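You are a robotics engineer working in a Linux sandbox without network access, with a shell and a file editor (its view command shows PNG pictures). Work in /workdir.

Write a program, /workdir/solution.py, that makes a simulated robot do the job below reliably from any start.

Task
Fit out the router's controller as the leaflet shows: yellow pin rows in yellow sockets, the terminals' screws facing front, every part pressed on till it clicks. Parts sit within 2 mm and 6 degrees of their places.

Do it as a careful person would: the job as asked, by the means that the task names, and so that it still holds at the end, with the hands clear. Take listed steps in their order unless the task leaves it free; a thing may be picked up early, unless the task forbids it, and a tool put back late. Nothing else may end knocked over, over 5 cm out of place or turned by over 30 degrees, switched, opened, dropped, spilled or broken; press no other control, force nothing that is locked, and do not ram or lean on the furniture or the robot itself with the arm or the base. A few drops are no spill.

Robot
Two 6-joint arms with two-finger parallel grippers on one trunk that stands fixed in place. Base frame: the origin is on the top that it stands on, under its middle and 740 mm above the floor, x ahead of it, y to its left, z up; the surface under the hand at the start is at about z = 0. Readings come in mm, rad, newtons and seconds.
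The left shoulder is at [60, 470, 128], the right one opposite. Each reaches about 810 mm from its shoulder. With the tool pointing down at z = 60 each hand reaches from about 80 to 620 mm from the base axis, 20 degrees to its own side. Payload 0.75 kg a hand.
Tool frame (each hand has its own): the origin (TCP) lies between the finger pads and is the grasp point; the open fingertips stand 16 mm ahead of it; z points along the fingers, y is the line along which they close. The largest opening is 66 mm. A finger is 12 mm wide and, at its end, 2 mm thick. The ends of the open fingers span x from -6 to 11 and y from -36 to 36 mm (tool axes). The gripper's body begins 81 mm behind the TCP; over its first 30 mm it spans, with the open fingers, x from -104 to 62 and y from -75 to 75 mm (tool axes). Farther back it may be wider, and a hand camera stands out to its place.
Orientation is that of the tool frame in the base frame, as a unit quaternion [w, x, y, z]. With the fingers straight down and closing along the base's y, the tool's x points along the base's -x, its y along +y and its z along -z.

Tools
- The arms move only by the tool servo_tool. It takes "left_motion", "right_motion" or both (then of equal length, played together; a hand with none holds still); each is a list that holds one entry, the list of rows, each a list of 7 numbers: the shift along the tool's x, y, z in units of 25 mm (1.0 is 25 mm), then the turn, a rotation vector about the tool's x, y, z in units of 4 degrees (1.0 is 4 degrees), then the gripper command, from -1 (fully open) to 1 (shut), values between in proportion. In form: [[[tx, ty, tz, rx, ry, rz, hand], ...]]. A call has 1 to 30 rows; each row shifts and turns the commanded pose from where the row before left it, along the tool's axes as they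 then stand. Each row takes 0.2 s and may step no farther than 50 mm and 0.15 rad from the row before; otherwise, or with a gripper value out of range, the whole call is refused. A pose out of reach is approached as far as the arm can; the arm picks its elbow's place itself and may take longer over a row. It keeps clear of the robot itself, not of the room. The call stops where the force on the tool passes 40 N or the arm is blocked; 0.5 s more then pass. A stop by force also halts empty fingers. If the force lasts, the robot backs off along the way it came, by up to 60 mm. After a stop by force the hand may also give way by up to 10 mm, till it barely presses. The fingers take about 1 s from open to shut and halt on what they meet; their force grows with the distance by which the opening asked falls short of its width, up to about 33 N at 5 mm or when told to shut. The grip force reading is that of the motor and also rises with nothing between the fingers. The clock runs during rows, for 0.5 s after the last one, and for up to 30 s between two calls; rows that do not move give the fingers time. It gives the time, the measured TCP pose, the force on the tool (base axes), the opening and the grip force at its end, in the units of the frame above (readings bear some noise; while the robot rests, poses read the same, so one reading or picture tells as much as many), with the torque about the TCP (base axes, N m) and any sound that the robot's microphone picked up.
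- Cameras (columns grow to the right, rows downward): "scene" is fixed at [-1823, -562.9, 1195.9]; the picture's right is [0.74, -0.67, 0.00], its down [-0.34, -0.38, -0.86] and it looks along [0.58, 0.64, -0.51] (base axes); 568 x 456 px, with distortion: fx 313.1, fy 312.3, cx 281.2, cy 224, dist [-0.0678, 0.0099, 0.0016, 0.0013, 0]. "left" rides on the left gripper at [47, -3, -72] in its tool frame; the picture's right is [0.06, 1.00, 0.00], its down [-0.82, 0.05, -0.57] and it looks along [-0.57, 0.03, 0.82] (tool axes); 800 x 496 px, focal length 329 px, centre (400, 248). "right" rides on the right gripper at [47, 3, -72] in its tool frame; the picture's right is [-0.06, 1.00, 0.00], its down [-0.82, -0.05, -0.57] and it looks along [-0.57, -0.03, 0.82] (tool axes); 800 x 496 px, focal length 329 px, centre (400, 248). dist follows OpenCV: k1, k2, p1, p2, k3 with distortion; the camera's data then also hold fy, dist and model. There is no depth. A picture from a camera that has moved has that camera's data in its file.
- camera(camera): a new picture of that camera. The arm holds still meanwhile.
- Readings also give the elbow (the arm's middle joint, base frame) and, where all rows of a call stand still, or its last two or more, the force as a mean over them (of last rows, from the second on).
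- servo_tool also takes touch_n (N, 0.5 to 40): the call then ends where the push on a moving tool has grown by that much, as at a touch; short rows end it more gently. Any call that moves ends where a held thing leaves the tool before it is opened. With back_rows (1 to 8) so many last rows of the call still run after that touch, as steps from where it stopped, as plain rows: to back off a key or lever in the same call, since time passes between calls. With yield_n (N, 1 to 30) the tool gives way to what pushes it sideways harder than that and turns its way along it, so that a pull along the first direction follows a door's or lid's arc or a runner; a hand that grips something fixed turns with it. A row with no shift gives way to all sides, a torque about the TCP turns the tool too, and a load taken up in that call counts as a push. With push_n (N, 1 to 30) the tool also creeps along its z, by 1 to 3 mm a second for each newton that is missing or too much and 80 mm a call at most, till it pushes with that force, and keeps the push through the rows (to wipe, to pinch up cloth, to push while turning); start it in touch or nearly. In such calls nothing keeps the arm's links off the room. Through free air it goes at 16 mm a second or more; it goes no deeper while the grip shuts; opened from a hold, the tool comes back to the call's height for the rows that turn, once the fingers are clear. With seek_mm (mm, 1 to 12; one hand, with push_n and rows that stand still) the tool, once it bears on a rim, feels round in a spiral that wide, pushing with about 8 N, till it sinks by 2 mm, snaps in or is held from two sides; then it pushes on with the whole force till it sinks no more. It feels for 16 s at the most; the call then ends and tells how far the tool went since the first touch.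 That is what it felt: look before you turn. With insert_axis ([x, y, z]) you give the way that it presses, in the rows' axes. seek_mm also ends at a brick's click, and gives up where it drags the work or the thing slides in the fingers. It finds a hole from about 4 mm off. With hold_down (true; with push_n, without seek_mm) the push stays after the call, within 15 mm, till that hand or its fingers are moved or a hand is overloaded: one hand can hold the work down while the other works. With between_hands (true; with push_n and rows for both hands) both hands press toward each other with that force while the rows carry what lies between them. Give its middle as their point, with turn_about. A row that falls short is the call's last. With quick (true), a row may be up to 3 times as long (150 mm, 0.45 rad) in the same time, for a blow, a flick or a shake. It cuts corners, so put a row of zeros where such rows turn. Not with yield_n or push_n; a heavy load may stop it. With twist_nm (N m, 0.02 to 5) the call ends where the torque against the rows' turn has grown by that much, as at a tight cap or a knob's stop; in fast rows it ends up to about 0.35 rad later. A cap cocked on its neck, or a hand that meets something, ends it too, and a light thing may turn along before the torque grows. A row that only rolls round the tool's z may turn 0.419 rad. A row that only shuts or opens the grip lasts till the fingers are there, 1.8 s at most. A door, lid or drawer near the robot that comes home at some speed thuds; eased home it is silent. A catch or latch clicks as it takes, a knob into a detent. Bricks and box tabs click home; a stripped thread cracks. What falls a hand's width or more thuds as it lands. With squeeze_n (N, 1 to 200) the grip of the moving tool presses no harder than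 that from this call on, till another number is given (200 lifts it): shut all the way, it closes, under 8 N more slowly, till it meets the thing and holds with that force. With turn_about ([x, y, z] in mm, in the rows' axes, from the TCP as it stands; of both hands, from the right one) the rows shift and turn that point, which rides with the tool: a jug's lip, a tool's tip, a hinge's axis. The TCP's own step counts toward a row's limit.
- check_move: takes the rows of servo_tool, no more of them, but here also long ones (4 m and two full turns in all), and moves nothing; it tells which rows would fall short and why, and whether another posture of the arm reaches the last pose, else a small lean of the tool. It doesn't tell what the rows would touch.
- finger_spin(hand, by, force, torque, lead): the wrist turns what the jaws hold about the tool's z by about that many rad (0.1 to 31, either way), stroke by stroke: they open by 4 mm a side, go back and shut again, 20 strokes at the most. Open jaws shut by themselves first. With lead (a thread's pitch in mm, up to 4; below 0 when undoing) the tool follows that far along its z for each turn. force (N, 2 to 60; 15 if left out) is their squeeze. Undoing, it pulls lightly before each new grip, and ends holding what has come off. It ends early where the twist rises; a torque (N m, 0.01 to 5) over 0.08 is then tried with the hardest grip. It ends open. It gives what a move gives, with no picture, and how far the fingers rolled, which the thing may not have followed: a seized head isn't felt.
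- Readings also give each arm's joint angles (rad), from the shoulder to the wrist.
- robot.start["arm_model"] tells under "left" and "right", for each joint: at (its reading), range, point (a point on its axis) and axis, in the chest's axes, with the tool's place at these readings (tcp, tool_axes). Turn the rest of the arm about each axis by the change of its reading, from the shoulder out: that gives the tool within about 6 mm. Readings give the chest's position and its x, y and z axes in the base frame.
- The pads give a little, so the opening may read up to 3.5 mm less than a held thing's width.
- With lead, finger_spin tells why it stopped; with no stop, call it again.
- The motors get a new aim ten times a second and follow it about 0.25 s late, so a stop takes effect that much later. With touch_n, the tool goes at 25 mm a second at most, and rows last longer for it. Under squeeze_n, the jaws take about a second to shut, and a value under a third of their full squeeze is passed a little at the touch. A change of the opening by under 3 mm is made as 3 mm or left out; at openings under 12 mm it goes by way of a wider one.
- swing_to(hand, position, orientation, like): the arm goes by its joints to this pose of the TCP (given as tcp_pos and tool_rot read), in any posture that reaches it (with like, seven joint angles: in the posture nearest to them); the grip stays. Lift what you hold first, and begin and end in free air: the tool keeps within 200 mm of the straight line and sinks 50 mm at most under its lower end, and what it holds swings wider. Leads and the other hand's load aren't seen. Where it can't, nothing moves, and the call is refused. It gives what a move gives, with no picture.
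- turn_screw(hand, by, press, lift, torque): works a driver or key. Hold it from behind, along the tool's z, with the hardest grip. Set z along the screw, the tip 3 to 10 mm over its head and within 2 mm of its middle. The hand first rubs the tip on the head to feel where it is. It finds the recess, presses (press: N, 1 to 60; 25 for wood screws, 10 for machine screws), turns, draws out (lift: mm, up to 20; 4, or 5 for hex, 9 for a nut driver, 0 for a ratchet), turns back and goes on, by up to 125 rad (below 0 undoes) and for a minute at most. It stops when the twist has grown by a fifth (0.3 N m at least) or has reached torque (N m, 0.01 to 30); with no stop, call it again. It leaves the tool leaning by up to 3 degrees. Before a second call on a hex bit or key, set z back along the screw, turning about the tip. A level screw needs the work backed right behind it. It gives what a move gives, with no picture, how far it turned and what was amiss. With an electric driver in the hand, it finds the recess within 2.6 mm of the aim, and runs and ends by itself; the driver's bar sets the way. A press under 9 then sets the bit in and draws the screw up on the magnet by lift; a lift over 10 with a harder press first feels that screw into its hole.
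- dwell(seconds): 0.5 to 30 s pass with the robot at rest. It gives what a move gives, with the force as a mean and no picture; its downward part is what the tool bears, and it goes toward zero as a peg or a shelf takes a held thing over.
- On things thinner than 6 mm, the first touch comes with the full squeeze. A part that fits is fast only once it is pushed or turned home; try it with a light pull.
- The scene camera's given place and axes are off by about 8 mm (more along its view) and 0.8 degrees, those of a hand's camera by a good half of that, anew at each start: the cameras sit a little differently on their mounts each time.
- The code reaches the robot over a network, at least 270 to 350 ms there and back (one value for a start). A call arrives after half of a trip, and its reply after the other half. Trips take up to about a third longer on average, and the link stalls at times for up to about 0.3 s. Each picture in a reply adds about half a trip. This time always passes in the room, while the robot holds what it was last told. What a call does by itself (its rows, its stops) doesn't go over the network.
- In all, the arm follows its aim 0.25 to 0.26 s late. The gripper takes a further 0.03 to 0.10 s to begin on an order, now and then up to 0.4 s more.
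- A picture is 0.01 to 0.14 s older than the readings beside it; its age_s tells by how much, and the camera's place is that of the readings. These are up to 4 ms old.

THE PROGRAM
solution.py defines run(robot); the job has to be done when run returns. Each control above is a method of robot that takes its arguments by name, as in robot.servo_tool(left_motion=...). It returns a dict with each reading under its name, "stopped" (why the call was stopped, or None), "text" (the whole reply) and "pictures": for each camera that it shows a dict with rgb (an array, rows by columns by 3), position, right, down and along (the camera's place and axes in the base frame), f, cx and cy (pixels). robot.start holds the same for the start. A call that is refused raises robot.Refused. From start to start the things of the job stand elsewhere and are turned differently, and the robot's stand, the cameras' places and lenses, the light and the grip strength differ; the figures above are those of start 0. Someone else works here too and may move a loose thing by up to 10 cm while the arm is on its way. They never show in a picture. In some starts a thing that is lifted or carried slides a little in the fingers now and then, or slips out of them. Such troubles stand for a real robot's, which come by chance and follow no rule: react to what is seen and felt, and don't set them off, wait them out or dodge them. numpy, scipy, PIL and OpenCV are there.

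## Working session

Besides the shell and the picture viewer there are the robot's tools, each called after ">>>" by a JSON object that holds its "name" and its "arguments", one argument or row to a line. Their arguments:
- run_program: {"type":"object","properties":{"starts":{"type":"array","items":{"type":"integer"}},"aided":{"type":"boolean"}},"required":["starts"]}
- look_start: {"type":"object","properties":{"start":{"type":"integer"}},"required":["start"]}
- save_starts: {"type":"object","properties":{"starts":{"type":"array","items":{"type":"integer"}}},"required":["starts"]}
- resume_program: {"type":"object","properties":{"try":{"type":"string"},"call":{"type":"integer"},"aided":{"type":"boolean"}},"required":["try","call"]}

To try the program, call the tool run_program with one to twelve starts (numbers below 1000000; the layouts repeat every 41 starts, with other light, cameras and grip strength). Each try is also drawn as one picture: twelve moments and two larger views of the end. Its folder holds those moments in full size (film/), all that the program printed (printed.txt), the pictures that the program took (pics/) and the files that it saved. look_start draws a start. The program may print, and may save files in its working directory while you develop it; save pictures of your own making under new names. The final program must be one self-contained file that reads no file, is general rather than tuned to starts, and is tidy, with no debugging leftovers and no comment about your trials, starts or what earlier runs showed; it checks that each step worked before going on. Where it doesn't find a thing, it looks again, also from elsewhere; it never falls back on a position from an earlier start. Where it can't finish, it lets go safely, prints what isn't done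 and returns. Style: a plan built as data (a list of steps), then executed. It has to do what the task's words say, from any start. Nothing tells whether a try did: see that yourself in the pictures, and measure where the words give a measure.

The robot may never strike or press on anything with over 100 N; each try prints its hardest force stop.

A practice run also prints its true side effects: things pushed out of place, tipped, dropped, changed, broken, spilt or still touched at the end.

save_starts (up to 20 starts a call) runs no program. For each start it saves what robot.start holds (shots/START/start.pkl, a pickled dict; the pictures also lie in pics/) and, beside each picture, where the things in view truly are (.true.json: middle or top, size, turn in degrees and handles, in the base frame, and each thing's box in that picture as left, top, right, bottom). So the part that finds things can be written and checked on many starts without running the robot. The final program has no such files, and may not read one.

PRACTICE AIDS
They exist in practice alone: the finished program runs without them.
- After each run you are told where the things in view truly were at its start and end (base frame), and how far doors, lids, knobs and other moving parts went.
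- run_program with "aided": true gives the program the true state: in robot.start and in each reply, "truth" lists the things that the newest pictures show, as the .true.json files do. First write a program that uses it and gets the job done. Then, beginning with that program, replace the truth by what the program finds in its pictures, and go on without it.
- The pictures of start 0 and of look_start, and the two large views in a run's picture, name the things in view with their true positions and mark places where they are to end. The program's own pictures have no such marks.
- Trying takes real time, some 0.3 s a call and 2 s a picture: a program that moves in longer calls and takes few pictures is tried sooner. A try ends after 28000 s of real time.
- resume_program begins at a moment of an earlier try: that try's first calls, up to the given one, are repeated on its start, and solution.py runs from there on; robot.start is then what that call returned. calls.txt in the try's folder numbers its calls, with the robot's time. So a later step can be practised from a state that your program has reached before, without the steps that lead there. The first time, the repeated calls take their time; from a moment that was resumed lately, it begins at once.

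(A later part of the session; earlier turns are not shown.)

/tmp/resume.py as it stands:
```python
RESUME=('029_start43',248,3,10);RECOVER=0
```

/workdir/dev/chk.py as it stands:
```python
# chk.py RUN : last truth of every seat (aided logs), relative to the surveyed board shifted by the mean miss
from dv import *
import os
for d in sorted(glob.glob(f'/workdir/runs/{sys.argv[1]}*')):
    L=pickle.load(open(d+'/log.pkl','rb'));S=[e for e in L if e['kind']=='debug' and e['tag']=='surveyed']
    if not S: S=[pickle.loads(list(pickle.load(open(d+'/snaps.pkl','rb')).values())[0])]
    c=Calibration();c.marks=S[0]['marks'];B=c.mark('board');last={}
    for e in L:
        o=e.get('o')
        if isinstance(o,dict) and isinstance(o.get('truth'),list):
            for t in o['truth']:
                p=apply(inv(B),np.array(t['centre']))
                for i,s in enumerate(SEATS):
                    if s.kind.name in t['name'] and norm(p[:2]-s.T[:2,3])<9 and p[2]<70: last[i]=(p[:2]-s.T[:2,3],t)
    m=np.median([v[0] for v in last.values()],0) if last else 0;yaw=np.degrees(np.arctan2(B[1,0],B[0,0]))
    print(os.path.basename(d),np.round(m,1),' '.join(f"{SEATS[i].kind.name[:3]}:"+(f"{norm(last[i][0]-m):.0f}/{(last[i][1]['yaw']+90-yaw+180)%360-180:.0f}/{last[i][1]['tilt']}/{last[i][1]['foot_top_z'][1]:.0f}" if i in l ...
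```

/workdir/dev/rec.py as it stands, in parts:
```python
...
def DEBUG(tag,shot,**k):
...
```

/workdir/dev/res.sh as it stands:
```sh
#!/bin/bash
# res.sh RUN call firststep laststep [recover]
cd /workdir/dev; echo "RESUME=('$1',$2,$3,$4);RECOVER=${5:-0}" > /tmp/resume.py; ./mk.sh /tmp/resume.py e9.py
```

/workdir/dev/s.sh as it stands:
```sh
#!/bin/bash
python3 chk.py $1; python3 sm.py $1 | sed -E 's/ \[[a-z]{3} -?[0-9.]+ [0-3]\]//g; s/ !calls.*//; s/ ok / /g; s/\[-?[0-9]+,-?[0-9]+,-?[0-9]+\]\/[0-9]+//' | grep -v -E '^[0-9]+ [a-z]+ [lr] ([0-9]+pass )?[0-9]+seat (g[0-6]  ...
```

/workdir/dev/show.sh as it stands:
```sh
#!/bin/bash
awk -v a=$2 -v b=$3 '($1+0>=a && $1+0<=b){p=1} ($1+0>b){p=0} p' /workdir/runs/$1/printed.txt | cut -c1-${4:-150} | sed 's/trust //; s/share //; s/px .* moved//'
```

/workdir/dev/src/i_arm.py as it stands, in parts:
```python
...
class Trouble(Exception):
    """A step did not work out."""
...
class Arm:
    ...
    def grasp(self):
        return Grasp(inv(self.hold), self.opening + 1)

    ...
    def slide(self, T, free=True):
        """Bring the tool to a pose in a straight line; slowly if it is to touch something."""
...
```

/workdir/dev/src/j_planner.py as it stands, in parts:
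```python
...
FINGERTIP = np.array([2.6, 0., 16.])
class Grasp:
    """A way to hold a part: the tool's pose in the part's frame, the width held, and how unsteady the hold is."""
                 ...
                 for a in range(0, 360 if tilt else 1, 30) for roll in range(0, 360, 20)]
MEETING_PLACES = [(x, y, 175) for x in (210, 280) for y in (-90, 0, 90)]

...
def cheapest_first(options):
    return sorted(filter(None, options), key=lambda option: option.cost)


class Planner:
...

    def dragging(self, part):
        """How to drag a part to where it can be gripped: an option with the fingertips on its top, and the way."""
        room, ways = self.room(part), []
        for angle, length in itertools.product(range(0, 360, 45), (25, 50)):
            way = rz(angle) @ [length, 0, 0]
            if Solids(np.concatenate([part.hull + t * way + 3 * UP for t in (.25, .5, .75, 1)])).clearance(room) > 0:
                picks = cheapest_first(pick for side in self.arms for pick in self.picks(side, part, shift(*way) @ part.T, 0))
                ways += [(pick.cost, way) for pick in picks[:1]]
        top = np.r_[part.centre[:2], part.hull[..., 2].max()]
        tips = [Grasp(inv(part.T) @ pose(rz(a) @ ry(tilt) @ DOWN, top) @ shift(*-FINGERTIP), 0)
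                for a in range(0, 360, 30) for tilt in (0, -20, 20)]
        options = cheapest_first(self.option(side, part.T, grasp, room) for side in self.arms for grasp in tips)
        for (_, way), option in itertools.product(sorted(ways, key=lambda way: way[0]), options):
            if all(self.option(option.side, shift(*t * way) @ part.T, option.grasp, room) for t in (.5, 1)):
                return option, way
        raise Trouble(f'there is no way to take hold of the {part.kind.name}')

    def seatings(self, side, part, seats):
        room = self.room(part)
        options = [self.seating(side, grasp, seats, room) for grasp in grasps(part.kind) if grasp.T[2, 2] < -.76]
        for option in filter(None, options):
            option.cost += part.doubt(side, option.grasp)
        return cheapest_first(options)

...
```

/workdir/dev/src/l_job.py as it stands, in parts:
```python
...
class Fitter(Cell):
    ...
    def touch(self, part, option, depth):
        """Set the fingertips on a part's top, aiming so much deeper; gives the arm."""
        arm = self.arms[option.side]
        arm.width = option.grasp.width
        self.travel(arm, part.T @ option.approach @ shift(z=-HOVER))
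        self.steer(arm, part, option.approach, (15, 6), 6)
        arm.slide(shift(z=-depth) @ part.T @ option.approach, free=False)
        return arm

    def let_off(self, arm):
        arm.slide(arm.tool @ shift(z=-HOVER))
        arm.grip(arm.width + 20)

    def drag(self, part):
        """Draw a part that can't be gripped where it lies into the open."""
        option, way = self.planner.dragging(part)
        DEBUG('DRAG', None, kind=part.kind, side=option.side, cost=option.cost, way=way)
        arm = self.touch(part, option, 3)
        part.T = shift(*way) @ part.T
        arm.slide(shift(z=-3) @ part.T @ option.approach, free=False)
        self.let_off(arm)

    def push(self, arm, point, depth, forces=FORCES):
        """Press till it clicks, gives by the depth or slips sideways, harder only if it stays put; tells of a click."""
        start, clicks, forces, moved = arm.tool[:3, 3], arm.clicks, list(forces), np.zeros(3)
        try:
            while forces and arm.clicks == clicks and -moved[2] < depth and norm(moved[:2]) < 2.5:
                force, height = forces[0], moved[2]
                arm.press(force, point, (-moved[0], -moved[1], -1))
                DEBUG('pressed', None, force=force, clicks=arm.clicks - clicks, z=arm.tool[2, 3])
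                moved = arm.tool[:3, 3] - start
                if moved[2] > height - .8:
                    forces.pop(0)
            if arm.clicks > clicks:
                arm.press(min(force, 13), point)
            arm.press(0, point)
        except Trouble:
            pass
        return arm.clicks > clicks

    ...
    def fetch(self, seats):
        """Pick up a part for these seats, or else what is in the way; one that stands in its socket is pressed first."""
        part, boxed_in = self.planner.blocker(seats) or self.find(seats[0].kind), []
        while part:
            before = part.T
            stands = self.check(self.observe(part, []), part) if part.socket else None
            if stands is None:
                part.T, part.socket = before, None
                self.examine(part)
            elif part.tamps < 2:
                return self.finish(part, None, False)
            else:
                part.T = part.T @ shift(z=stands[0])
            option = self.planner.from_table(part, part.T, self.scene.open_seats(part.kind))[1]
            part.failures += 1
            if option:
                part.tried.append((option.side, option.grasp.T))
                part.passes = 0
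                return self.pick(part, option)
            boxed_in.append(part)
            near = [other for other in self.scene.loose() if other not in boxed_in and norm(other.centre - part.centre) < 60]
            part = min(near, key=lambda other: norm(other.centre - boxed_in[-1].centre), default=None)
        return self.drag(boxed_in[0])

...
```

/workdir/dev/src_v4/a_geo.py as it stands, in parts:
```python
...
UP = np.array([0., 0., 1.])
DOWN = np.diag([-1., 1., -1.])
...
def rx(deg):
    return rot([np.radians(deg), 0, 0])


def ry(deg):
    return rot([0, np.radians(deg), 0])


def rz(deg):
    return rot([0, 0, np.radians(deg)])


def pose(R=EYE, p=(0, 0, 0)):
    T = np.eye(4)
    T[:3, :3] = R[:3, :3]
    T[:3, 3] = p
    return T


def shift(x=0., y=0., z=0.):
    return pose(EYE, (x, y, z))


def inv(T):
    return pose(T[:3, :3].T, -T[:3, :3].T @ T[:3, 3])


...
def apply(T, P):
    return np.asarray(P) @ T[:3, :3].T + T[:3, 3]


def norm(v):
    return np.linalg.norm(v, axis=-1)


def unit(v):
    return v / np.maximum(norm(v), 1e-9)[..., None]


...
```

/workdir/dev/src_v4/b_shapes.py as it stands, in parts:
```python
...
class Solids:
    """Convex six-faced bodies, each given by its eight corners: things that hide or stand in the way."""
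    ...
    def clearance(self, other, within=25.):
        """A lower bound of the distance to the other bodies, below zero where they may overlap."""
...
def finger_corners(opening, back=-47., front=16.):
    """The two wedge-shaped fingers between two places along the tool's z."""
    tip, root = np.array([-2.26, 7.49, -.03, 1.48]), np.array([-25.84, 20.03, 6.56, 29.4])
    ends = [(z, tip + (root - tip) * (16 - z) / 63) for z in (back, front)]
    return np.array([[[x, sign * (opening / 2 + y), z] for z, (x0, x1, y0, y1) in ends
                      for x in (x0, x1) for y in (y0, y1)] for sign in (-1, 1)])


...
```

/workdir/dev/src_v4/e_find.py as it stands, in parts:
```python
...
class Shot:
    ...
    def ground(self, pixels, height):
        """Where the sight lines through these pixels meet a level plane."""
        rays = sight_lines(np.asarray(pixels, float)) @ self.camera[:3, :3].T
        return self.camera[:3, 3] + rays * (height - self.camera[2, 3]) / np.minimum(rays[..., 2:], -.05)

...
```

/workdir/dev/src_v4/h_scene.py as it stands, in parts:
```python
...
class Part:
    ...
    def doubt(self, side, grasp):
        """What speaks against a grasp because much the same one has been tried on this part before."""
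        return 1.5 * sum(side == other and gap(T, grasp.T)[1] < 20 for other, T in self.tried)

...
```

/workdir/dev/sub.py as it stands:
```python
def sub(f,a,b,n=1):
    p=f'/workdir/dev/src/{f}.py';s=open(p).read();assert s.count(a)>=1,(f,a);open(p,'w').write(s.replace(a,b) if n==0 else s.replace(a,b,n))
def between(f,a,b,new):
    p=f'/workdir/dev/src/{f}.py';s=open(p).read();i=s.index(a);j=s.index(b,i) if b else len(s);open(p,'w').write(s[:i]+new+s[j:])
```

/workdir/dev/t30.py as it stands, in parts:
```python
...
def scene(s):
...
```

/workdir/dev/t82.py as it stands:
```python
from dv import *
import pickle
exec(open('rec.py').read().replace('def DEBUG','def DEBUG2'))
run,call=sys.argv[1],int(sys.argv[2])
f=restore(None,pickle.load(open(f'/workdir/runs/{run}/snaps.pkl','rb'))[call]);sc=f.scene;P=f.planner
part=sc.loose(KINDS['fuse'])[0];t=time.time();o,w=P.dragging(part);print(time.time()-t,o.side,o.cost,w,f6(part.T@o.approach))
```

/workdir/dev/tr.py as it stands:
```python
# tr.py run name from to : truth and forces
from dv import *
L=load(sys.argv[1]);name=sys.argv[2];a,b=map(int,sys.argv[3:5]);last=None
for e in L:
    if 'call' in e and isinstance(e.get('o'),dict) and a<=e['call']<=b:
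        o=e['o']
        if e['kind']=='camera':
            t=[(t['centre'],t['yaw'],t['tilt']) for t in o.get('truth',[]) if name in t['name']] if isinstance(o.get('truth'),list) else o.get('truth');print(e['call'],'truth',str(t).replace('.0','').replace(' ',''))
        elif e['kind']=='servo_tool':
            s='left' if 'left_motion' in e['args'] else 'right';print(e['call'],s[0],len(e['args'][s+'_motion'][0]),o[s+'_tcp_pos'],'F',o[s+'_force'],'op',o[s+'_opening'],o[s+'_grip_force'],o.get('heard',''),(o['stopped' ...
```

```bash
cd /workdir/dev; export OMP_NUM_THREADS=1 OPENBLAS_NUM_THREADS=1; python3 tr.py 030_start43 fuse 254 280 | cut -c1-130; grep -E "DRAG|PICK fuse" ../runs/030_start43/printed.txt | cut -c1-120; python3 tr.py 030_start43 fuse 280 450 | grep truth | grep -v '\[\]' | awk '{if($3!=l)print; l=$3}' | head -20
```

```text
254 truth [([103,48,2],-158,87)]
255 l 8 [114.2, 43.2, 35.8] F [1.3, -3.6, -0.8] op 0.0 22.3  
256 truth [([103,48,2],-158,87)]
257 l 7 [111.4, 43.7, 26.2] F [-0.5, 0.6, -1.0] op 0.0 22.6  
258 l 9 [110.5, 42.0, 22.2] F [0.5, 3.0, 10.6] op 0.0 22.3  
259 l 23 [156.8, 43.4, 18.5] F [-5.7, 8.5, 2.7] op 0.0 22.1  
260 l 10 [168.5, 43.2, 54.5] F [2.8, -5.4, 0.4] op 0.0 22.6  
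261 l 1 [168.8, 43.5, 54.4] F [1.0, -0.4, -1.4] op 20.0 0.1  
262 l 18 [149.7, 79.0, 62.0] F [-0.2, 1.1, -1.6] op 65.5 0.1  
263 truth [([103,46,2],-156,87)]
264 l 9 [137.1, 131.8, 143.0] F [-1.0, 2.0, -2.3] op 65.5 0.0  
265 truth [([103,46,2],-156,87)]
266 l 10 [116.2, 87.3, 51.5] F [-0.3, -1.2, -1.8] op 65.5 0.2  
267 truth [([103,46,2],-156,87)]
268 l 8 [113.7, 87.4, 95.8] F [0.4, -1.3, 0.2] op 0.0 24.8  
269 l 20 [119.4, 39.3, 56.2] F [0.3, -1.5, -1.0] op 0.0 24.4  
270 truth [([103,46,2],-156,87)]
271 l 8 [115.7, 41.0, 35.2] F [3.1, -5.0, 0.0] op 0.0 24.4  
272 truth [([103,46,2],-156,87)]
273 l 7 [111.3, 41.4, 27.0] F [0.0, -1.1, -1.3] op 0.0 24.4  
274 l 10 [110.4, 40.8, 22.2] F [4.1, -3.3, 13.1] op 0.0 24.1  
275 l 23 [155.5, 41.3, 18.5] F [-7.2, 9.9, 4.9] op 0.0 24.7  
276 l 10 [168.0, 41.6, 53.1] F [-0.3, 1.3, -2.2] op 0.0 24.2  
277 l 1 [168.3, 41.8, 53.1] F [0.0, -0.4, -2.1] op 20.0 0.0  
278 l 18 [149.4, 76.7, 62.1] F [1.4, -6.3, 0.0] op 65.5 0.1  
279 truth [([105,45,2],-155,87)]
280 l 12 [138.0, 97.7, 118.3] F [-0.9, -2.2, -1.1] op 65.5 0.0  
251 DRAG fuse side left cost 1.53 way [50.0, 0.0, 0.0]
267 DRAG fuse side left cost 1.49 way [50.0, 0.0, 0.0]
289 DRAG fuse side left cost 1.4 way [50.0, 0.0, 0.0]
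309 DRAG fuse side left cost 1.38 way [50.0, 0.0, 0.0]
327 DRAG fuse side left cost 1.4 way [50.0, 0.0, 0.0]
349 DRAG fuse side left cost 1.33 way [50.0, 0.0, 0.0]
381 DRAG fuse side left cost 0.97 way [50.0, 0.0, 0.0]
408 DRAG fuse side left cost 1.28 way [50.0, 0.0, 0.0]
424 PICK fuse side left cost 7.53 at [110.0, 40.0, 0.0] tilt 86.0 width 19.1 opening 33.1 lean 4.21
281 truth [([105,45,2],-155,87)]
301 truth [([106,44,2],-155,87)]
321 truth [([107,42,2],-155,87)]
339 truth [([108,41,2],-155,87)]
360 truth [([110,40,2],-156,87)]
392 truth [([111,39,2],-155,87)]
419 truth [([117,39,2],-157,87)]
434 truth [([117,38,40],-157,87)]
436 truth [([292,4,153],-57,23)]
439 truth [([293,4,155],-57,23)]
```

```bash
cd /workdir/dev; export OMP_NUM_THREADS=1 OPENBLAS_NUM_THREADS=1; cat > ed_tmp.py <<'EOF'
from sub import *
between('j_planner','    def dragging(self','    def seatings(self','''    def shoving(self, part):
        """How to push a part to where it can be gripped: an option with the shut fingers behind it, and the way."""
        room, floor, choices = self.room(part), self.scene.ground(part.centre), []
        place = shift(z=floor - part.hull[..., 2].min()) @ part.T
        hull = apply(place, part.kind.hull)
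        for angle, length in itertools.product(range(0, 360, 45), (25, 50)):
            way = rz(angle) @ [length, 0, 0]
            if Solids(np.concatenate([hull + t * way + UP for t in (.25, .5, .75, 1)])).clearance(room) < 0:
                continue
            picks = cheapest_first(pick for side in self.arms for pick in self.picks(side, part, shift(*way) @ place, 0))
            for yaw, tilt in itertools.product(range(0, 360, 90), (-20, 0, 20)) if picks else ():
                T = pose(rz(angle) @ ry(tilt) @ rz(yaw) @ DOWN, part.centre) @ shift(*-FINGERTIP)
                T = shift(z=floor + .6 - apply(T, finger_corners(4.5))[..., 2].min()) @ T
                while Solids(apply(T, finger_corners(0))).clearance(Solids(hull), 3) < 2.5:
                    T = shift(*-unit(way)) @ T
                for side in self.arms:
                    options = [self.option(side, shift(*t * way) @ place, Grasp(inv(place) @ T, 0), room) for t in (0, .5, 1)]
                    if all(options):
                        choices.append((picks[0].cost + options[0].cost + tilt / 20 + (yaw % 180 == 0), options[0], way))
        if not choices:
            raise Trouble(f'there is no way to take hold of the {part.kind.name}')
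        return min(choices, key=lambda choice: choice[0])[1:]

''')
between('l_job','    def drag(self','    def push(self','''    def shove(self, part):
        """Push a part that can't be gripped where it lies into the open."""
        option, way = self.planner.shoving(part)
        DEBUG('SHOVE', None, kind=part.kind, side=option.side, cost=option.cost, way=way)
        arm = self.touch(part, option, 0)
        part.T = shift(*way) @ part.T
        arm.slide(part.T @ option.approach, free=False)
        arm.slide(shift(*-4 * unit(way)) @ arm.tool, free=False)
        self.let_off(arm)

''')
sub('l_job','self.drag(','self.shove(')
sub('l_job','''"""Set the fingertips on a part's top, aiming so much deeper; gives the arm."""''','''"""Bring the fingertips to a part, aiming so much lower; gives the arm."""''')
EOF
python3 ed_tmp.py; sed -i 's/dragging/shoving/' t82.py; python3 t82.py 029_start43 253; ./res.sh 029_start43 248 3 4
```

```text
8.041663885116577 left 4.710723834269282 [50.  0.  0.] [79.0, 46.7, 15.4, 0.0, -160.0, 0.0]
2312 ../solution.py
```

>>> {"name": "resume_program", "arguments": {
  "try": "029_start43",
  "call": 248,
  "aided": true
}}

```text
start 43: the program ran to its end; ended at 1293 s after 174 calls; force stops 0; side effects: none; picture: runs/031_start43/film.png
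truly, at the start (base frame, mm): stepper driver middle [303.0, 145.0, 17.0], turned 0.0 degrees; stepper driver middle [375.0, 198.0, 7.0], turned 176.0 degrees; stepper driver middle [395.0, 157.0, 11.0], turned -150.0 degrees; motor terminal middle [303.0, 105.0, 21.0], turned -83.0 degrees; motor terminal middle [257.0, 193.0, 21.0], turned -65.0 degrees; motor terminal middle [231.0, 137.0, 21.0], turned -60.0 degrees; cover middle [223.0, -286.0, 8.0], turned 7.0 degrees; fan middle [396.0, -263.0, 14.0], turned 132.0 degrees; speed knob middle [439.0, -369.0, 9.0], turned 159.0 degrees; controller leaflet middle [560.0, -71.0, 133.0], turned -88.0 degrees
truly, at the end (base frame, mm): stepper driver middle [301.0, -54.0, 23.0], turned -89.0 degrees; stepper driver middle [301.0, -100.0, 23.0], turned -89.0 degrees; stepper driver middle [301.0, -146.0, 24.0], turned -88.0 degrees; processor module middle [262.0, -91.0, 20.0], turned -90.0 degrees; power terminal middle [120.0, -43.0, 6.0], turned 38.0 degrees; cover middle [223.0, -286.0, 8.0], turned 7.0 degrees; fan middle [396.0, -263.0, 14.0], turned 132.0 degrees; speed knob middle [439.0, -369.0, 9.0], turned 159.0 degrees; stop pin middle [280.0, -658.0, 26.0], turned -90.0 degrees; rest button middle [225.0, -658.0, 21.0], turned -90.0 degrees; heel post middle [335.0, -680.0, 31.0], turned -90.0 degrees; stop pin middle [280.0, -710.0, 26.0], turned -90.0 degrees; heel post middle [335.0, -740.0, 31.0], turned -90.0 degrees
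                                                                                                                                                                                                                                                                                                                                                                                                                                                                                                                                                                                                                                                                                                                                                                                                                                                                                                                                                                                                                                                                                                                                                                                                                                                                                                                                                                                                                                                                                                                                                                                                                                                                                                                                                                                                                                                                                                                                                                                                                                                                                                                                                                                                                                                                                                                                                                                                                                                                                                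                                                                           .Not done: fit the fuse.
```

```bash
cd /workdir/dev; export OMP_NUM_THREADS=1 OPENBLAS_NUM_THREADS=1; ./s.sh 031; ./show.sh 031_start43 249 275;  python3 tr.py 031_start43 fuse 252 275 | cut -c1-130
```

```text
031_start43 [6.4 0.8] dri:0/1/0/34 dri:0/1/0/34 dri:?? mod:1/0/2/29 rel:0/1/1/36 fus:?? mot:?? mot:?? mot:?? pow:?? cov:?? fan:?? kno:??
!fuse is not as expected. !fuse is not as expected. !fuse is not as expected. !fuse is not as expected. !fuse is not as expected. !fuse is not as expected. !fuse is not as expected. !fuse is not as expected. !fuse is not as expected. !fuse is not as expected. !fuse is not as expected. !fuse is not as expected. !fuse is not as expected. !fuse is not as expected. !fuse is not as expected. !fuse is not as expected. !fuse is not as expected. !fuse is not as expected. !fuse is not as expected. !fuse is not as expected. !fuse is not as expected. !fuse is not as expected. !fuse is not as expected. !fuse is not as expected. !fuse is not as expected. !Giving up: fuse could not be fitted. !Not done: fit fuse.;
251 examine fuse 0.94 1.00 moved [-0.2, -1.6, -0.9, 1.2, 1.4, -1.4]
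251 SHOVE fuse side left cost 4.73 way [50.0, 0.0, 0.0]
254 close_in fuse 0.00 0.03 moved [0.0, 0.0, 0.0, 0.0, 0.0, 0.0]
Backing off: the fuse is not as expected.
258 examine fuse 0.93 1.00 moved [-0.1, -0.1, -0.3, 63.8, -167.8, -8.9]
258 SHOVE fuse side left cost 4.76 way [50.0, 0.0, 0.0]
261 close_in fuse 0.00 0.02 moved [0.0, 0.0, 0.0, 0.0, 0.0, 0.0]
Backing off: the fuse is not as expected.
265 examine fuse 0.92 1.00 moved [-0.0, -0.2, -0.2, -0.3, -0.3, 0.1]
265 SHOVE fuse side left cost 4.77 way [50.0, 0.0, 0.0]
268 close_in fuse 0.00 0.03 moved [0.0, 0.0, 0.0, 0.0, 0.0, 0.0]
Backing off: the fuse is not as expected.
272 examine fuse 0.92 1.00 moved [0.2, 0.1, 0.2, -64.9, 167.4, 7.7]
272 SHOVE fuse side left cost 4.72 way [50.0, 0.0, 0.0]
275 close_in fuse 0.00 0.02 moved [0.0, 0.0, 0.0, 0.0, 0.0, 0.0]
Backing off: the fuse is not as expected.
252 l 20 [121.6, 95.2, 135.7] F [0.4, -1.1, -2.4] op 0.0 22.5  
253 l 9 [94.1, 42.4, 51.8] F [-0.2, 3.8, -2.2] op 0.0 22.7  
254 truth []
255 l 1 [94.7, 41.4, 51.9] F [-0.3, -4.2, -0.2] op 10.0 0.0  
256 l 9 [122.4, 93.4, 137.0] F [0.9, -4.6, 1.5] op 65.5 0.1  
257 l 21 [114.6, 89.0, 52.1] F [-0.1, -0.3, -1.5] op 65.5 0.1  
258 truth [([103,48,2],-158,87)]
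259 l 20 [121.9, 94.7, 134.6] F [0.4, 0.1, -1.4] op 0.0 24.3  
260 l 9 [94.2, 42.0, 51.9] F [-1.2, 0.7, -1.4] op 0.0 24.0  
261 truth []
262 l 1 [93.7, 41.6, 52.2] F [1.0, -3.5, 0.9] op 10.0 0.1  
263 l 9 [121.2, 93.3, 137.3] F [1.2, -2.4, -0.6] op 65.9 0.0  
264 l 21 [114.5, 89.2, 51.8] F [-0.4, 0.7, -2.2] op 65.9 0.0  
265 truth [([103,48,2],-158,87)]
266 l 20 [121.7, 94.1, 135.7] F [1.4, -6.6, 0.9] op 0.0 23.3  
267 l 9 [94.0, 40.7, 52.0] F [0.8, -4.0, -0.5] op 0.0 23.2  
268 truth []
269 l 1 [93.9, 41.1, 52.1] F [-0.9, 2.4, -2.1] op 10.0 0.0  
270 l 9 [121.9, 95.3, 136.3] F [0.1, -1.3, 0.0] op 65.9 0.1  
271 l 21 [114.6, 89.5, 51.7] F [0.0, -0.9, -1.6] op 65.9 0.0  
272 truth [([103,48,2],-158,87)]
273 l 20 [121.8, 94.2, 136.4] F [-0.8, -0.7, -0.5] op 0.0 24.7  
274 l 9 [94.7, 41.7, 52.3] F [0.8, -0.4, -0.3] op 0.0 23.8  
275 truth []
```

```bash
cd /workdir/dev; export OMP_NUM_THREADS=1 OPENBLAS_NUM_THREADS=1; cat > ed_tmp.py <<'EOF'
from sub import *
sub('j_planner','itertools.product(range(0, 360, 90), (-20, 0, 20)) if picks','itertools.product((90, 180, 270), (-20, 0, 20)) if picks')
sub('j_planner','''                for side in self.arms:
                    options = [self.option(side, shift(*t * way) @ place, Grasp(inv(place) @ T, 0), room) for t in (0, .5, 1)]
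                    if all(options):
                        choices.append((picks[0].cost + options[0].cost + tilt / 20 + (yaw % 180 == 0), options[0], way))
''','''                grasp = Grasp(inv(place) @ T, 0, tilt / 20 + (yaw == 180))
                for side in self.arms:
                    options = [self.option(side, shift(*t * way) @ place, grasp, room) for t in (0, .5, 1)]
                    if all(options):
                        choices.append((picks[0].cost + options[0].cost + part.doubt(side, grasp), options[0], way))
''')
sub('l_job','''        arm = self.touch(part, option, 0)
''','''        part.tried.append((option.side, option.grasp.T))
        arm = self.touch(part, option, 0)
''')
EOF
python3 ed_tmp.py; python3 t82.py 029_start43 253; ./res.sh 029_start43 248 3 4
```

```text
2314 ../solution.pyTraceback (most recent call last):
  File "/workdir/dev/t82.py", line 6, in <module>
    part=sc.loose(KINDS['fuse'])[0];t=time.time();o,w=P.shoving(part);print(time.time()-t,o.side,o.cost,w,f6(part.T@o.approach))
                                                      ~~~~~~~~~^^^^^^
  File "/workdir/dev/src/j_planner.py", line 183, in shoving
    raise Trouble(f'there is no way to take hold of the {part.kind.name}')
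dv.Trouble: there is no way to take hold of the fuse
```

>>> {"name": "resume_program", "arguments": {
  "try": "029_start43",
  "call": 248,
  "aided": true
}}

```text
start 43: the program ran to its end; ended at 851 s after 52 calls; force stops 0; side effects: none; picture: runs/032_start43/film.png
truly, at the start (base frame, mm): stepper driver middle [303.0, 145.0, 17.0], turned 0.0 degrees; stepper driver middle [375.0, 198.0, 7.0], turned 176.0 degrees; stepper driver middle [395.0, 157.0, 11.0], turned -150.0 degrees; motor terminal middle [303.0, 105.0, 21.0], turned -83.0 degrees; motor terminal middle [257.0, 193.0, 21.0], turned -65.0 degrees; motor terminal middle [231.0, 137.0, 21.0], turned -60.0 degrees; cover middle [223.0, -286.0, 8.0], turned 7.0 degrees; fan middle [396.0, -263.0, 14.0], turned 132.0 degrees; speed knob middle [439.0, -369.0, 9.0], turned 159.0 degrees; controller leaflet middle [560.0, -71.0, 133.0], turned -88.0 degrees
truly, at the end (base frame, mm): stepper driver middle [301.0, -54.0, 23.0], turned -89.0 degrees; stepper driver middle [301.0, -100.0, 23.0], turned -89.0 degrees; stepper driver middle [301.0, -146.0, 24.0], turned -88.0 degrees; processor module middle [262.0, -91.0, 20.0], turned -90.0 degrees; relay middle [262.0, -34.0, 24.0], turned -89.0 degrees; fuse middle [103.0, 48.0, 2.0], turned -158.0 degrees; power terminal middle [120.0, -43.0, 6.0], turned 38.0 degrees; cover middle [223.0, -286.0, 8.0], turned 7.0 degrees; fan middle [396.0, -263.0, 14.0], turned 132.0 degrees; speed knob middle [439.0, -369.0, 9.0], turned 159.0 degrees; stop pin middle [280.0, -658.0, 26.0], turned -90.0 degrees; rest button middle [225.0, -658.0, 21.0], turned -90.0 degrees; heel post middle [335.0, -680.0, 31.0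], turned -90.0 degrees; stop pin middle [280.0, -710.0, 26.0], turned -90.0 degrees; heel post middle [335.0, -740.0, 31.0], turned -90.0 degrees; stop pin middle [280.0, -762.0, 26.0], turned -90.0 degrees
                                                                                                                                                                                                                                                                                                                                                                                                                                                                                                                                                                                                                                                                                                                                                                                                                                                                                                                                                                                                                                                                                                                                                                                                                                                                                                                                                                                                                                                                                                                                                                                                                                                                                                                                                                                                                                                                                                                                                                                                                                                                                                                                                                                                                                                                                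                                                                                                                                                                                                                                                                                           .Not done: fit the fuse.
```

```bash
cd /workdir/dev; export OMP_NUM_THREADS=1 OPENBLAS_NUM_THREADS=1; ./s.sh 032; ./show.sh 032_start43 249 275;  python3 tr.py 032_start43 fuse 252 275 | cut -c1-130
```

```text
032_start43 [6.4 0.8] dri:0/1/0/34 dri:0/1/0/34 dri:?? mod:1/0/2/29 rel:0/1/1/36 fus:?? mot:?? mot:?? mot:?? pow:?? cov:?? fan:?? kno:??
!there is no way to take hold of fuse. !there is no way to take hold of fuse. !there is no way to take hold of fuse. !there is no way to take hold of fuse. !there is no way to take hold of fuse. !there is no way to take hold of fuse. !there is no way to take hold of fuse. !there is no way to take hold of fuse. !there is no way to take hold of fuse. !there is no way to take hold of fuse. !there is no way to take hold of fuse. !there is no way to take hold of fuse. !there is no way to take hold of fuse. !there is no way to take hold of fuse. !there is no way to take hold of fuse. !there is no way to take hold of fuse. !there is no way to take hold of fuse. !there is no way to take hold of fuse. !there is no way to take hold of fuse. !there is no way to take hold of fuse. !there is no way to take hold of fuse. !there is no way to take hold of fuse. !there is no way to take hold of fuse. !there is no way to take hold of fuse. !there is no way to take hold of fuse. !Giving up: fuse could not be fitted. !Not done: fit fuse.;
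251 examine fuse 0.93 1.00 moved [-0.2, -1.5, -0.8, 1.4, 1.4, -1.3]
Backing off: there is no way to take hold of the fuse.
253 examine fuse 0.93 1.00 moved [-0.1, 0.3, 0.2, -0.2, -0.7, 0.4]
Backing off: there is no way to take hold of the fuse.
255 examine fuse 0.93 1.00 moved [-0.1, -0.7, -0.7, 65.4, -167.0, -7.9]
Backing off: there is no way to take hold of the fuse.
257 examine fuse 0.94 1.00 moved [0.1, 0.2, 0.3, 64.5, -167.6, -8.3]
Backing off: there is no way to take hold of the fuse.
259 examine fuse 0.93 1.00 moved [0.1, 0.1, 0.2, -0.1, -0.5, 0.3]
Backing off: there is no way to take hold of the fuse.
261 examine fuse 0.93 1.00 moved [0.2, 0.2, 0.0, -0.0, -0.1, 0.4]
Backing off: there is no way to take hold of the fuse.
263 examine fuse 0.91 1.00 moved [-0.3, -0.4, -0.2, 64.7, -167.0, -8.2]
Backing off: there is no way to take hold of the fuse.
265 examine fuse 0.92 1.00 moved [0.0, -0.2, 0.2, -0.1, -0.1, 0.3]
Backing off: there is no way to take hold of the fuse.
267 examine fuse 0.94 1.00 moved [0.3, 0.4, 0.0, -65.1, 166.8, 8.2]
Backing off: there is no way to take hold of the fuse.
269 examine fuse 0.94 1.00 moved [-0.4, -0.6, -0.6, -0.1, 0.4, -0.2]
Backing off: there is no way to take hold of the fuse.
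271 examine fuse 0.94 1.00 moved [0.3, -0.0, 0.2, 65.3, -167.3, -7.8]
Backing off: there is no way to take hold of the fuse.
273 examine fuse 0.93 1.00 moved [-0.3, 0.7, 0.1, -65.4, 167.0, 7.9]
Backing off: there is no way to take hold of the fuse.
275 examine fuse 0.92 1.00 moved [0.1, -0.7, -0.1, -0.2, 0.3, -0.5]
Backing off: there is no way to take hold of the fuse.
252 l 7 [114.3, 89.5, 51.9] F [-0.5, 0.0, -2.5] op 65.9 0.0  
253 truth [([103,48,2],-158,87)]
254 l 7 [114.4, 89.2, 52.5] F [0.9, -2.3, -0.3] op 65.9 0.0  
255 truth [([103,48,2],-158,87)]
256 l 7 [114.0, 89.6, 51.2] F [-1.6, -1.2, -0.9] op 65.9 0.1  
257 truth [([103,48,2],-158,87)]
258 l 7 [114.8, 89.4, 52.0] F [0.6, -0.5, -0.4] op 65.9 0.1  
259 truth [([103,48,2],-158,87)]
260 l 7 [114.8, 89.2, 52.4] F [-0.7, 2.7, -0.6] op 65.9 0.0  
261 truth [([103,48,2],-158,87)]
262 l 7 [114.5, 88.0, 53.3] F [-0.1, -0.4, 0.0] op 65.9 0.1  
263 truth [([103,48,2],-158,87)]
264 l 7 [113.6, 88.2, 51.3] F [1.0, -2.4, -1.1] op 65.9 0.0  
265 truth [([103,48,2],-158,87)]
266 l 7 [114.5, 89.0, 51.8] F [-0.2, 2.0, -1.7] op 65.9 0.0  
267 truth [([103,48,2],-158,87)]
268 l 7 [115.1, 88.5, 52.5] F [-0.2, -0.5, -1.9] op 65.9 0.0  
269 truth [([103,48,2],-158,87)]
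270 l 7 [114.4, 88.3, 51.3] F [0.8, -2.0, -0.7] op 65.9 0.1  
271 truth [([103,48,2],-158,87)]
272 l 7 [114.0, 87.8, 52.0] F [0.8, -1.4, 0.5] op 65.9 0.1  
273 truth [([103,48,2],-158,87)]
274 l 7 [114.3, 89.8, 51.4] F [-1.0, 0.4, -2.5] op 65.9 0.1  
275 truth [([103,48,2],-158,87)]
```

```bash
cd /workdir/dev; export OMP_NUM_THREADS=1 OPENBLAS_NUM_THREADS=1; cat > ed_tmp.py <<'EOF'
from sub import *
between('j_planner','    def shoving(self','    def seatings(self','''    def shoving(self, part):
        """How to push a part to where it can be gripped: an option with the fingers behind it, and the way."""
        room, floor, choices = self.room(part), self.scene.ground(part.centre), []
        place = shift(z=floor - part.hull[..., 2].min()) @ part.T
        hull = apply(place, part.kind.hull)
        for angle, length in itertools.product(range(0, 360, 45), (25, 50)):
            way = rz(angle) @ [length, 0, 0]
            if Solids(np.concatenate([hull + t * way + UP for t in (.25, .5, .75, 1)])).clearance(room) < 0:
                continue
            picks = cheapest_first(pick for side in self.arms for pick in self.picks(side, part, shift(*way) @ place, 0))
            for (yaw, width, cost), tilt, cant in itertools.product(SHOVES, (-20, 0, 20), (-20, 0, 20)) if picks else ():
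                T = pose(rz(angle) @ ry(tilt) @ rx(cant) @ rz(yaw) @ DOWN, part.centre) @ shift(*-FINGERTIP)
                T = shift(z=floor + .6 - apply(T, finger_corners(width + 4.5))[..., 2].min()) @ T
                while Solids(apply(T, finger_corners(width))).clearance(Solids(hull), 3) < 2.5:
                    T = shift(*-unit(way)) @ T
                grasp = Grasp(inv(place) @ T, width, cost + (tilt + 2 * abs(cant)) / 20)
                for side in self.arms:
                    option = self.option(side, place, grasp, room)
                    if option and all(self.option(side, shift(*t * way) @ place, grasp, room) for t in (.5, 1)):
                        choices.append((picks[0].cost + option.cost + part.doubt(side, grasp), option, way))
        if not choices:
            raise Trouble(f'there is no way to take hold of the {part.kind.name}')
        return min(choices, key=lambda choice: choice[0])[1:]

''')
sub('j_planner','''MEETING_PLACES =''','''SHOVES = [(0, 8, 1), (90, 0, 0), (180, 8, .3), (270, 0, 0)]  # the hand's turn to the way, the opening and the cost
MEETING_PLACES =''')
EOF
python3 ed_tmp.py; python3 t82.py 029_start43 253; ./res.sh 029_start43 248 3 4
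```

```text
7.870041608810425 left 2.6735946050691926 [-35.36  35.36   0.  ] [116.4, 37.6, 15.7, 63.1, -139.9, -14.6]
2315 ../solution.py
```

```bash
cd /workdir/dev; export OMP_NUM_THREADS=1 OPENBLAS_NUM_THREADS=1; cat > ed_tmp.py <<'EOF'
from sub import *
sub('j_planner','''                        choices.append((picks[0].cost + option.cost + part.doubt(side, grasp), option, way))''','''                        remote = norm(part.centre + way - [260, 0, 0]) / 30
                        choices.append((picks[0].cost + option.cost + part.doubt(side, grasp) + remote, option, way))''')
EOF
python3 ed_tmp.py; python3 t82.py 029_start43 253; ./res.sh 029_start43 248 3 4
```

```text
8.582867622375488 left 6.088074920319043 [50.  0.  0.] [76.8, 52.2, 18.7, 157.8, 4.9, -27.8]
2316 ../solution.py
```

>>> {"name": "resume_program", "arguments": {
  "try": "029_start43",
  "call": 248,
  "aided": true
}}

```text
start 43: the program ran to its end; ended at 787 s after 72 calls; force stops 0; side effects: none; picture: runs/033_start43/film.png
truly, at the start (base frame, mm): stepper driver middle [303.0, 145.0, 17.0], turned 0.0 degrees; stepper driver middle [375.0, 198.0, 7.0], turned 176.0 degrees; stepper driver middle [395.0, 157.0, 11.0], turned -150.0 degrees; motor terminal middle [303.0, 105.0, 21.0], turned -83.0 degrees; motor terminal middle [257.0, 193.0, 21.0], turned -65.0 degrees; motor terminal middle [231.0, 137.0, 21.0], turned -60.0 degrees; cover middle [223.0, -286.0, 8.0], turned 7.0 degrees; fan middle [396.0, -263.0, 14.0], turned 132.0 degrees; speed knob middle [439.0, -369.0, 9.0], turned 159.0 degrees; controller leaflet middle [560.0, -71.0, 133.0], turned -88.0 degrees
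truly, at the end (base frame, mm): stepper driver middle [301.0, -54.0, 23.0], turned -89.0 degrees; stepper driver middle [301.0, -100.0, 23.0], turned -89.0 degrees; stepper driver middle [301.0, -146.0, 24.0], turned -88.0 degrees; processor module middle [262.0, -91.0, 20.0], turned -90.0 degrees; relay middle [262.0, -34.0, 24.0], turned -89.0 degrees; fuse middle [262.0, -142.0, 21.0], turned 92.0 degrees; power terminal middle [120.0, -43.0, 6.0], turned 38.0 degrees; cover middle [223.0, -286.0, 8.0], turned 7.0 degrees; fan middle [396.0, -263.0, 14.0], turned 132.0 degrees; speed knob middle [439.0, -369.0, 9.0], turned 159.0 degrees; stop pin middle [280.0, -658.0, 26.0], turned -90.0 degrees; rest button middle [225.0, -658.0, 21.0], turned -90.0 degrees; heel post middle [335.0, -680.0, 31.0], turned -90.0 degrees; stop pin middle [280.0, -710.0, 26.0], turned -90.0 degrees; heel post middle [335.0, -740.0, 31.0], turned -90.0 degrees; stop pin middle [280.0, -762.0, 26.0], turned -90.0 degrees
                                                                                                                                                                                                                                                                                                                                                                                                                                                                                                                                                                                                                                                                                                                                                                                                                                                                                                                                                                                                                                                                                                                                                                                                                                                                                                                                                                                                                                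                                                                                                                                                                                                                                                                                                                                                                                                                                                                                                                                                                                                                                                                                                                                                                                                                                                                                                                                                                                                                                                                                                                                                                  .
```

```bash
cd /workdir/dev; export OMP_NUM_THREADS=1 OPENBLAS_NUM_THREADS=1; ./s.sh 033 | cut -c1-400; ./show.sh 033_start43 249 272;  python3 tr.py 033_start43 fuse 252 266 | cut -c1-130
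```

```text
033_start43 [6.6 0.8] dri:0/1/0/34 dri:0/1/0/34 dri:0/2/1/35 mod:1/0/2/29 rel:0/1/1/36 fus:1/-178/1/31 mot:?? mot:?? mot:?? pow:?? cov:?? fan:?? kno:??

251 examine fuse 0.91 1.00 moved [-0.2, -2.1, -1.2, 1.0, 1.3, -1.3]
251 SHOVE fuse side left cost 6.13 way [50.0, 0.0, 0.0]
254 close_in fuse 0.90 1.00 moved [-0.9, -1.6, -0.9, -0.1, 0.2, -0.2]
256 close_in fuse 0.89 1.00 moved [-0.2, 0.4, 0.1, 0.3, 0.0, 0.1]
264 examine fuse 0.91 1.00 moved [-10.2, -0.4, 1.5, 87.7, -156.8, -7.3]
264 PICK fuse side left cost 3.86 at [135.0, 47.0, 3.0] tilt 88.13 width 19.1 opening 33.1 lean 16.87
266 close_in fuse 0.95 1.00 moved [-1.0, 0.5, -0.4, 0.6, 0.3, -0.3]
268 close_in fuse 0.92 1.00 moved [-0.2, 0.1, 0.2, 0.0, -0.1, -0.1]
270 gripped opening 18.1 width 19.1 miss [0.27, -0.1, -0.38]
272 inspect fuse 0.90 0.92  [0.6, 0.1, 0.0, -0.1, 0.9, 0.1]
272 PASS fuse side right cost 0.31 width 5.1 opening 19.1
252 l 14 [229.1, 219.8, 269.3] F [-0.2, -0.2, -2.1] op 8.5 0.1  
253 l 16 [94.7, 58.8, 55.1] F [0.7, -5.1, 0.9] op 8.5 0.0  
254 truth [([103,48,2],-158,87)]
255 l 8 [88.9, 53.8, 34.5] F [-0.2, -2.7, -0.8] op 8.5 0.1  
256 truth [([103,48,2],-158,87)]
257 l 7 [84.8, 50.8, 26.3] F [0.7, -1.4, -1.2] op 8.5 0.1  
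258 l 9 [84.4, 48.2, 22.3] F [-0.1, 8.4, 4.7] op 8.9 0.1  
259 l 23 [129.4, 48.4, 22.6] F [-5.4, 8.0, 5.4] op 8.9 0.8  
260 l 8 [125.5, 48.4, 23.6] F [3.4, -8.7, -4.6] op 8.5 0.2  
261 l 10 [136.3, 61.7, 58.4] F [-1.1, 0.5, -3.0] op 8.5 0.0  
262 l 1 [136.1, 61.6, 58.7] F [0.5, -3.0, 0.2] op 27.8 0.0  
263 l 13 [175.8, 60.9, 61.0] F [1.5, -3.4, 0.8] op 65.5 0.1  
264 truth [([141,47,2],-142,87)]
265 l 18 [144.5, 30.8, 52.4] F [2.6, -8.9, 1.1] op 33.7 0.0  
266 truth [([141,47,2],-142,87)]
```

```bash
cd /workdir/dev; export OMP_NUM_THREADS=1 OPENBLAS_NUM_THREADS=1; cat > ed_tmp.py <<'EOF'
from sub import *
sub('l_job','''        part.T = shift(*way) @ part.T
        arm.slide(part.T @ option.approach, free=False)
        arm.slide(shift(*-4 * unit(way)) @ arm.tool, free=False)
''','''        arm.slide(shift(*way) @ part.T @ option.approach, free=False)
        arm.slide(shift(*-4 * unit(way)) @ arm.tool, free=False)
        part.T = shift(*way - 8 * unit(way)) @ part.T
''')
EOF
python3 ed_tmp.py; ./show.sh 029_start47 283 292; ./show.sh 029_start47 354 369; ./show.sh 029_start47 405 412; grep -h -o "board edges [0-9.]*" ../runs/02[679]_*/printed.txt | awk '{printf "%.1f\n",$3-0.05}' | sort | uniq -c | tr '\n' ';'
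```

```text
283 inspect relay 0.61 0.92  [-0.9, 0.2, 0.8, -0.1, -0.3, 0.1]
283 SEAT relay side right cost 2.82 y 66.0 opening 29.9 tool [0.2, -3.4, 33.0, -110.5, 110.5, 29.3]
285 board edges 0.25 covered False moved [-0.4, 1.6, 0.5, 0.4, 2.1, -1.5]
Backing off: the board is not clearly seen.
287 inspect relay 0.32 0.92  [-0.0, 0.0, 0.0, 0.0, -0.0, 0.0]
287 SEAT relay side right cost 2.82 y 66.0 opening 29.9 tool [0.2, -3.4, 33.0, -110.5, 110.5, 29.3]
289 board edges 0.22 covered False moved [0.6, -0.3, 2.2, -0.7, 1.9, -0.7]
Backing off: the board is not clearly seen.
291 inspect relay 0.18 0.92  [-0.0, 0.0, -0.0, 0.0, -0.0, 0.0]
291 PUT relay side right place [180.0, 30.0, 0.0, -0.0, -0.0, -149.0]
354 inspect fuse 0.71 0.78  [0.0, -0.0, 0.3, -0.2, 0.8, 0.6]
354 SEAT fuse side right cost 0.03 y -41.0 opening 19.3 tool [0.1, -2.1, 29.0, 126.3, 127.7, -1.0]
359 board edges 0.24 covered False moved [0.9, -1.7, -2.0, 1.3, 0.5, -0.3]
Backing off: the board is not clearly seen.
361 inspect fuse 0.53 0.78  [0.0, -0.0, -0.0, -0.0, 0.0, -0.0]
361 SEAT fuse side right cost 0.03 y -41.0 opening 19.3 tool [0.1, -2.1, 29.0, 126.3, 127.7, -1.0]
367 board edges 0.25 covered False moved [1.1, -1.6, -1.8, 1.4, 0.6, -0.4]
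Backing off: the board is not clearly seen.
369 inspect fuse 0.40 0.78  [0.0, -0.0, 0.0, -0.0, 0.0, -0.0]
369 PUT fuse side right place [180.0, 30.0, 0.0, -0.0, -0.0, -149.0]
405 inspect fuse 0.75 0.78  [0.2, -0.0, 0.3, 0.3, 0.7, 0.1]
405 SEAT fuse side right cost 0.02 y -41.0 opening 19.3 tool [-0.1, -2.4, 29.8, 126.7, 126.9, -0.3]
410 board edges 0.2 covered False moved [0.4, -2.4, -2.4, 0.8, -0.7, -0.3]
Backing off: the board is not clearly seen.
412 inspect fuse 0.45 0.78  [0.0, 0.0, 0.0, -0.0, -0.0, 0.0]
412 SEAT fuse side right cost 0.02 y -41.0 opening 19.3 tool [-0.1, -2.4, 29.8, 126.7, 126.9, -0.3]
      1 -0.1;      7 0.2;      3 0.4;     42 0.5;    237 0.6;    668 0.7;    371 0.8;
```

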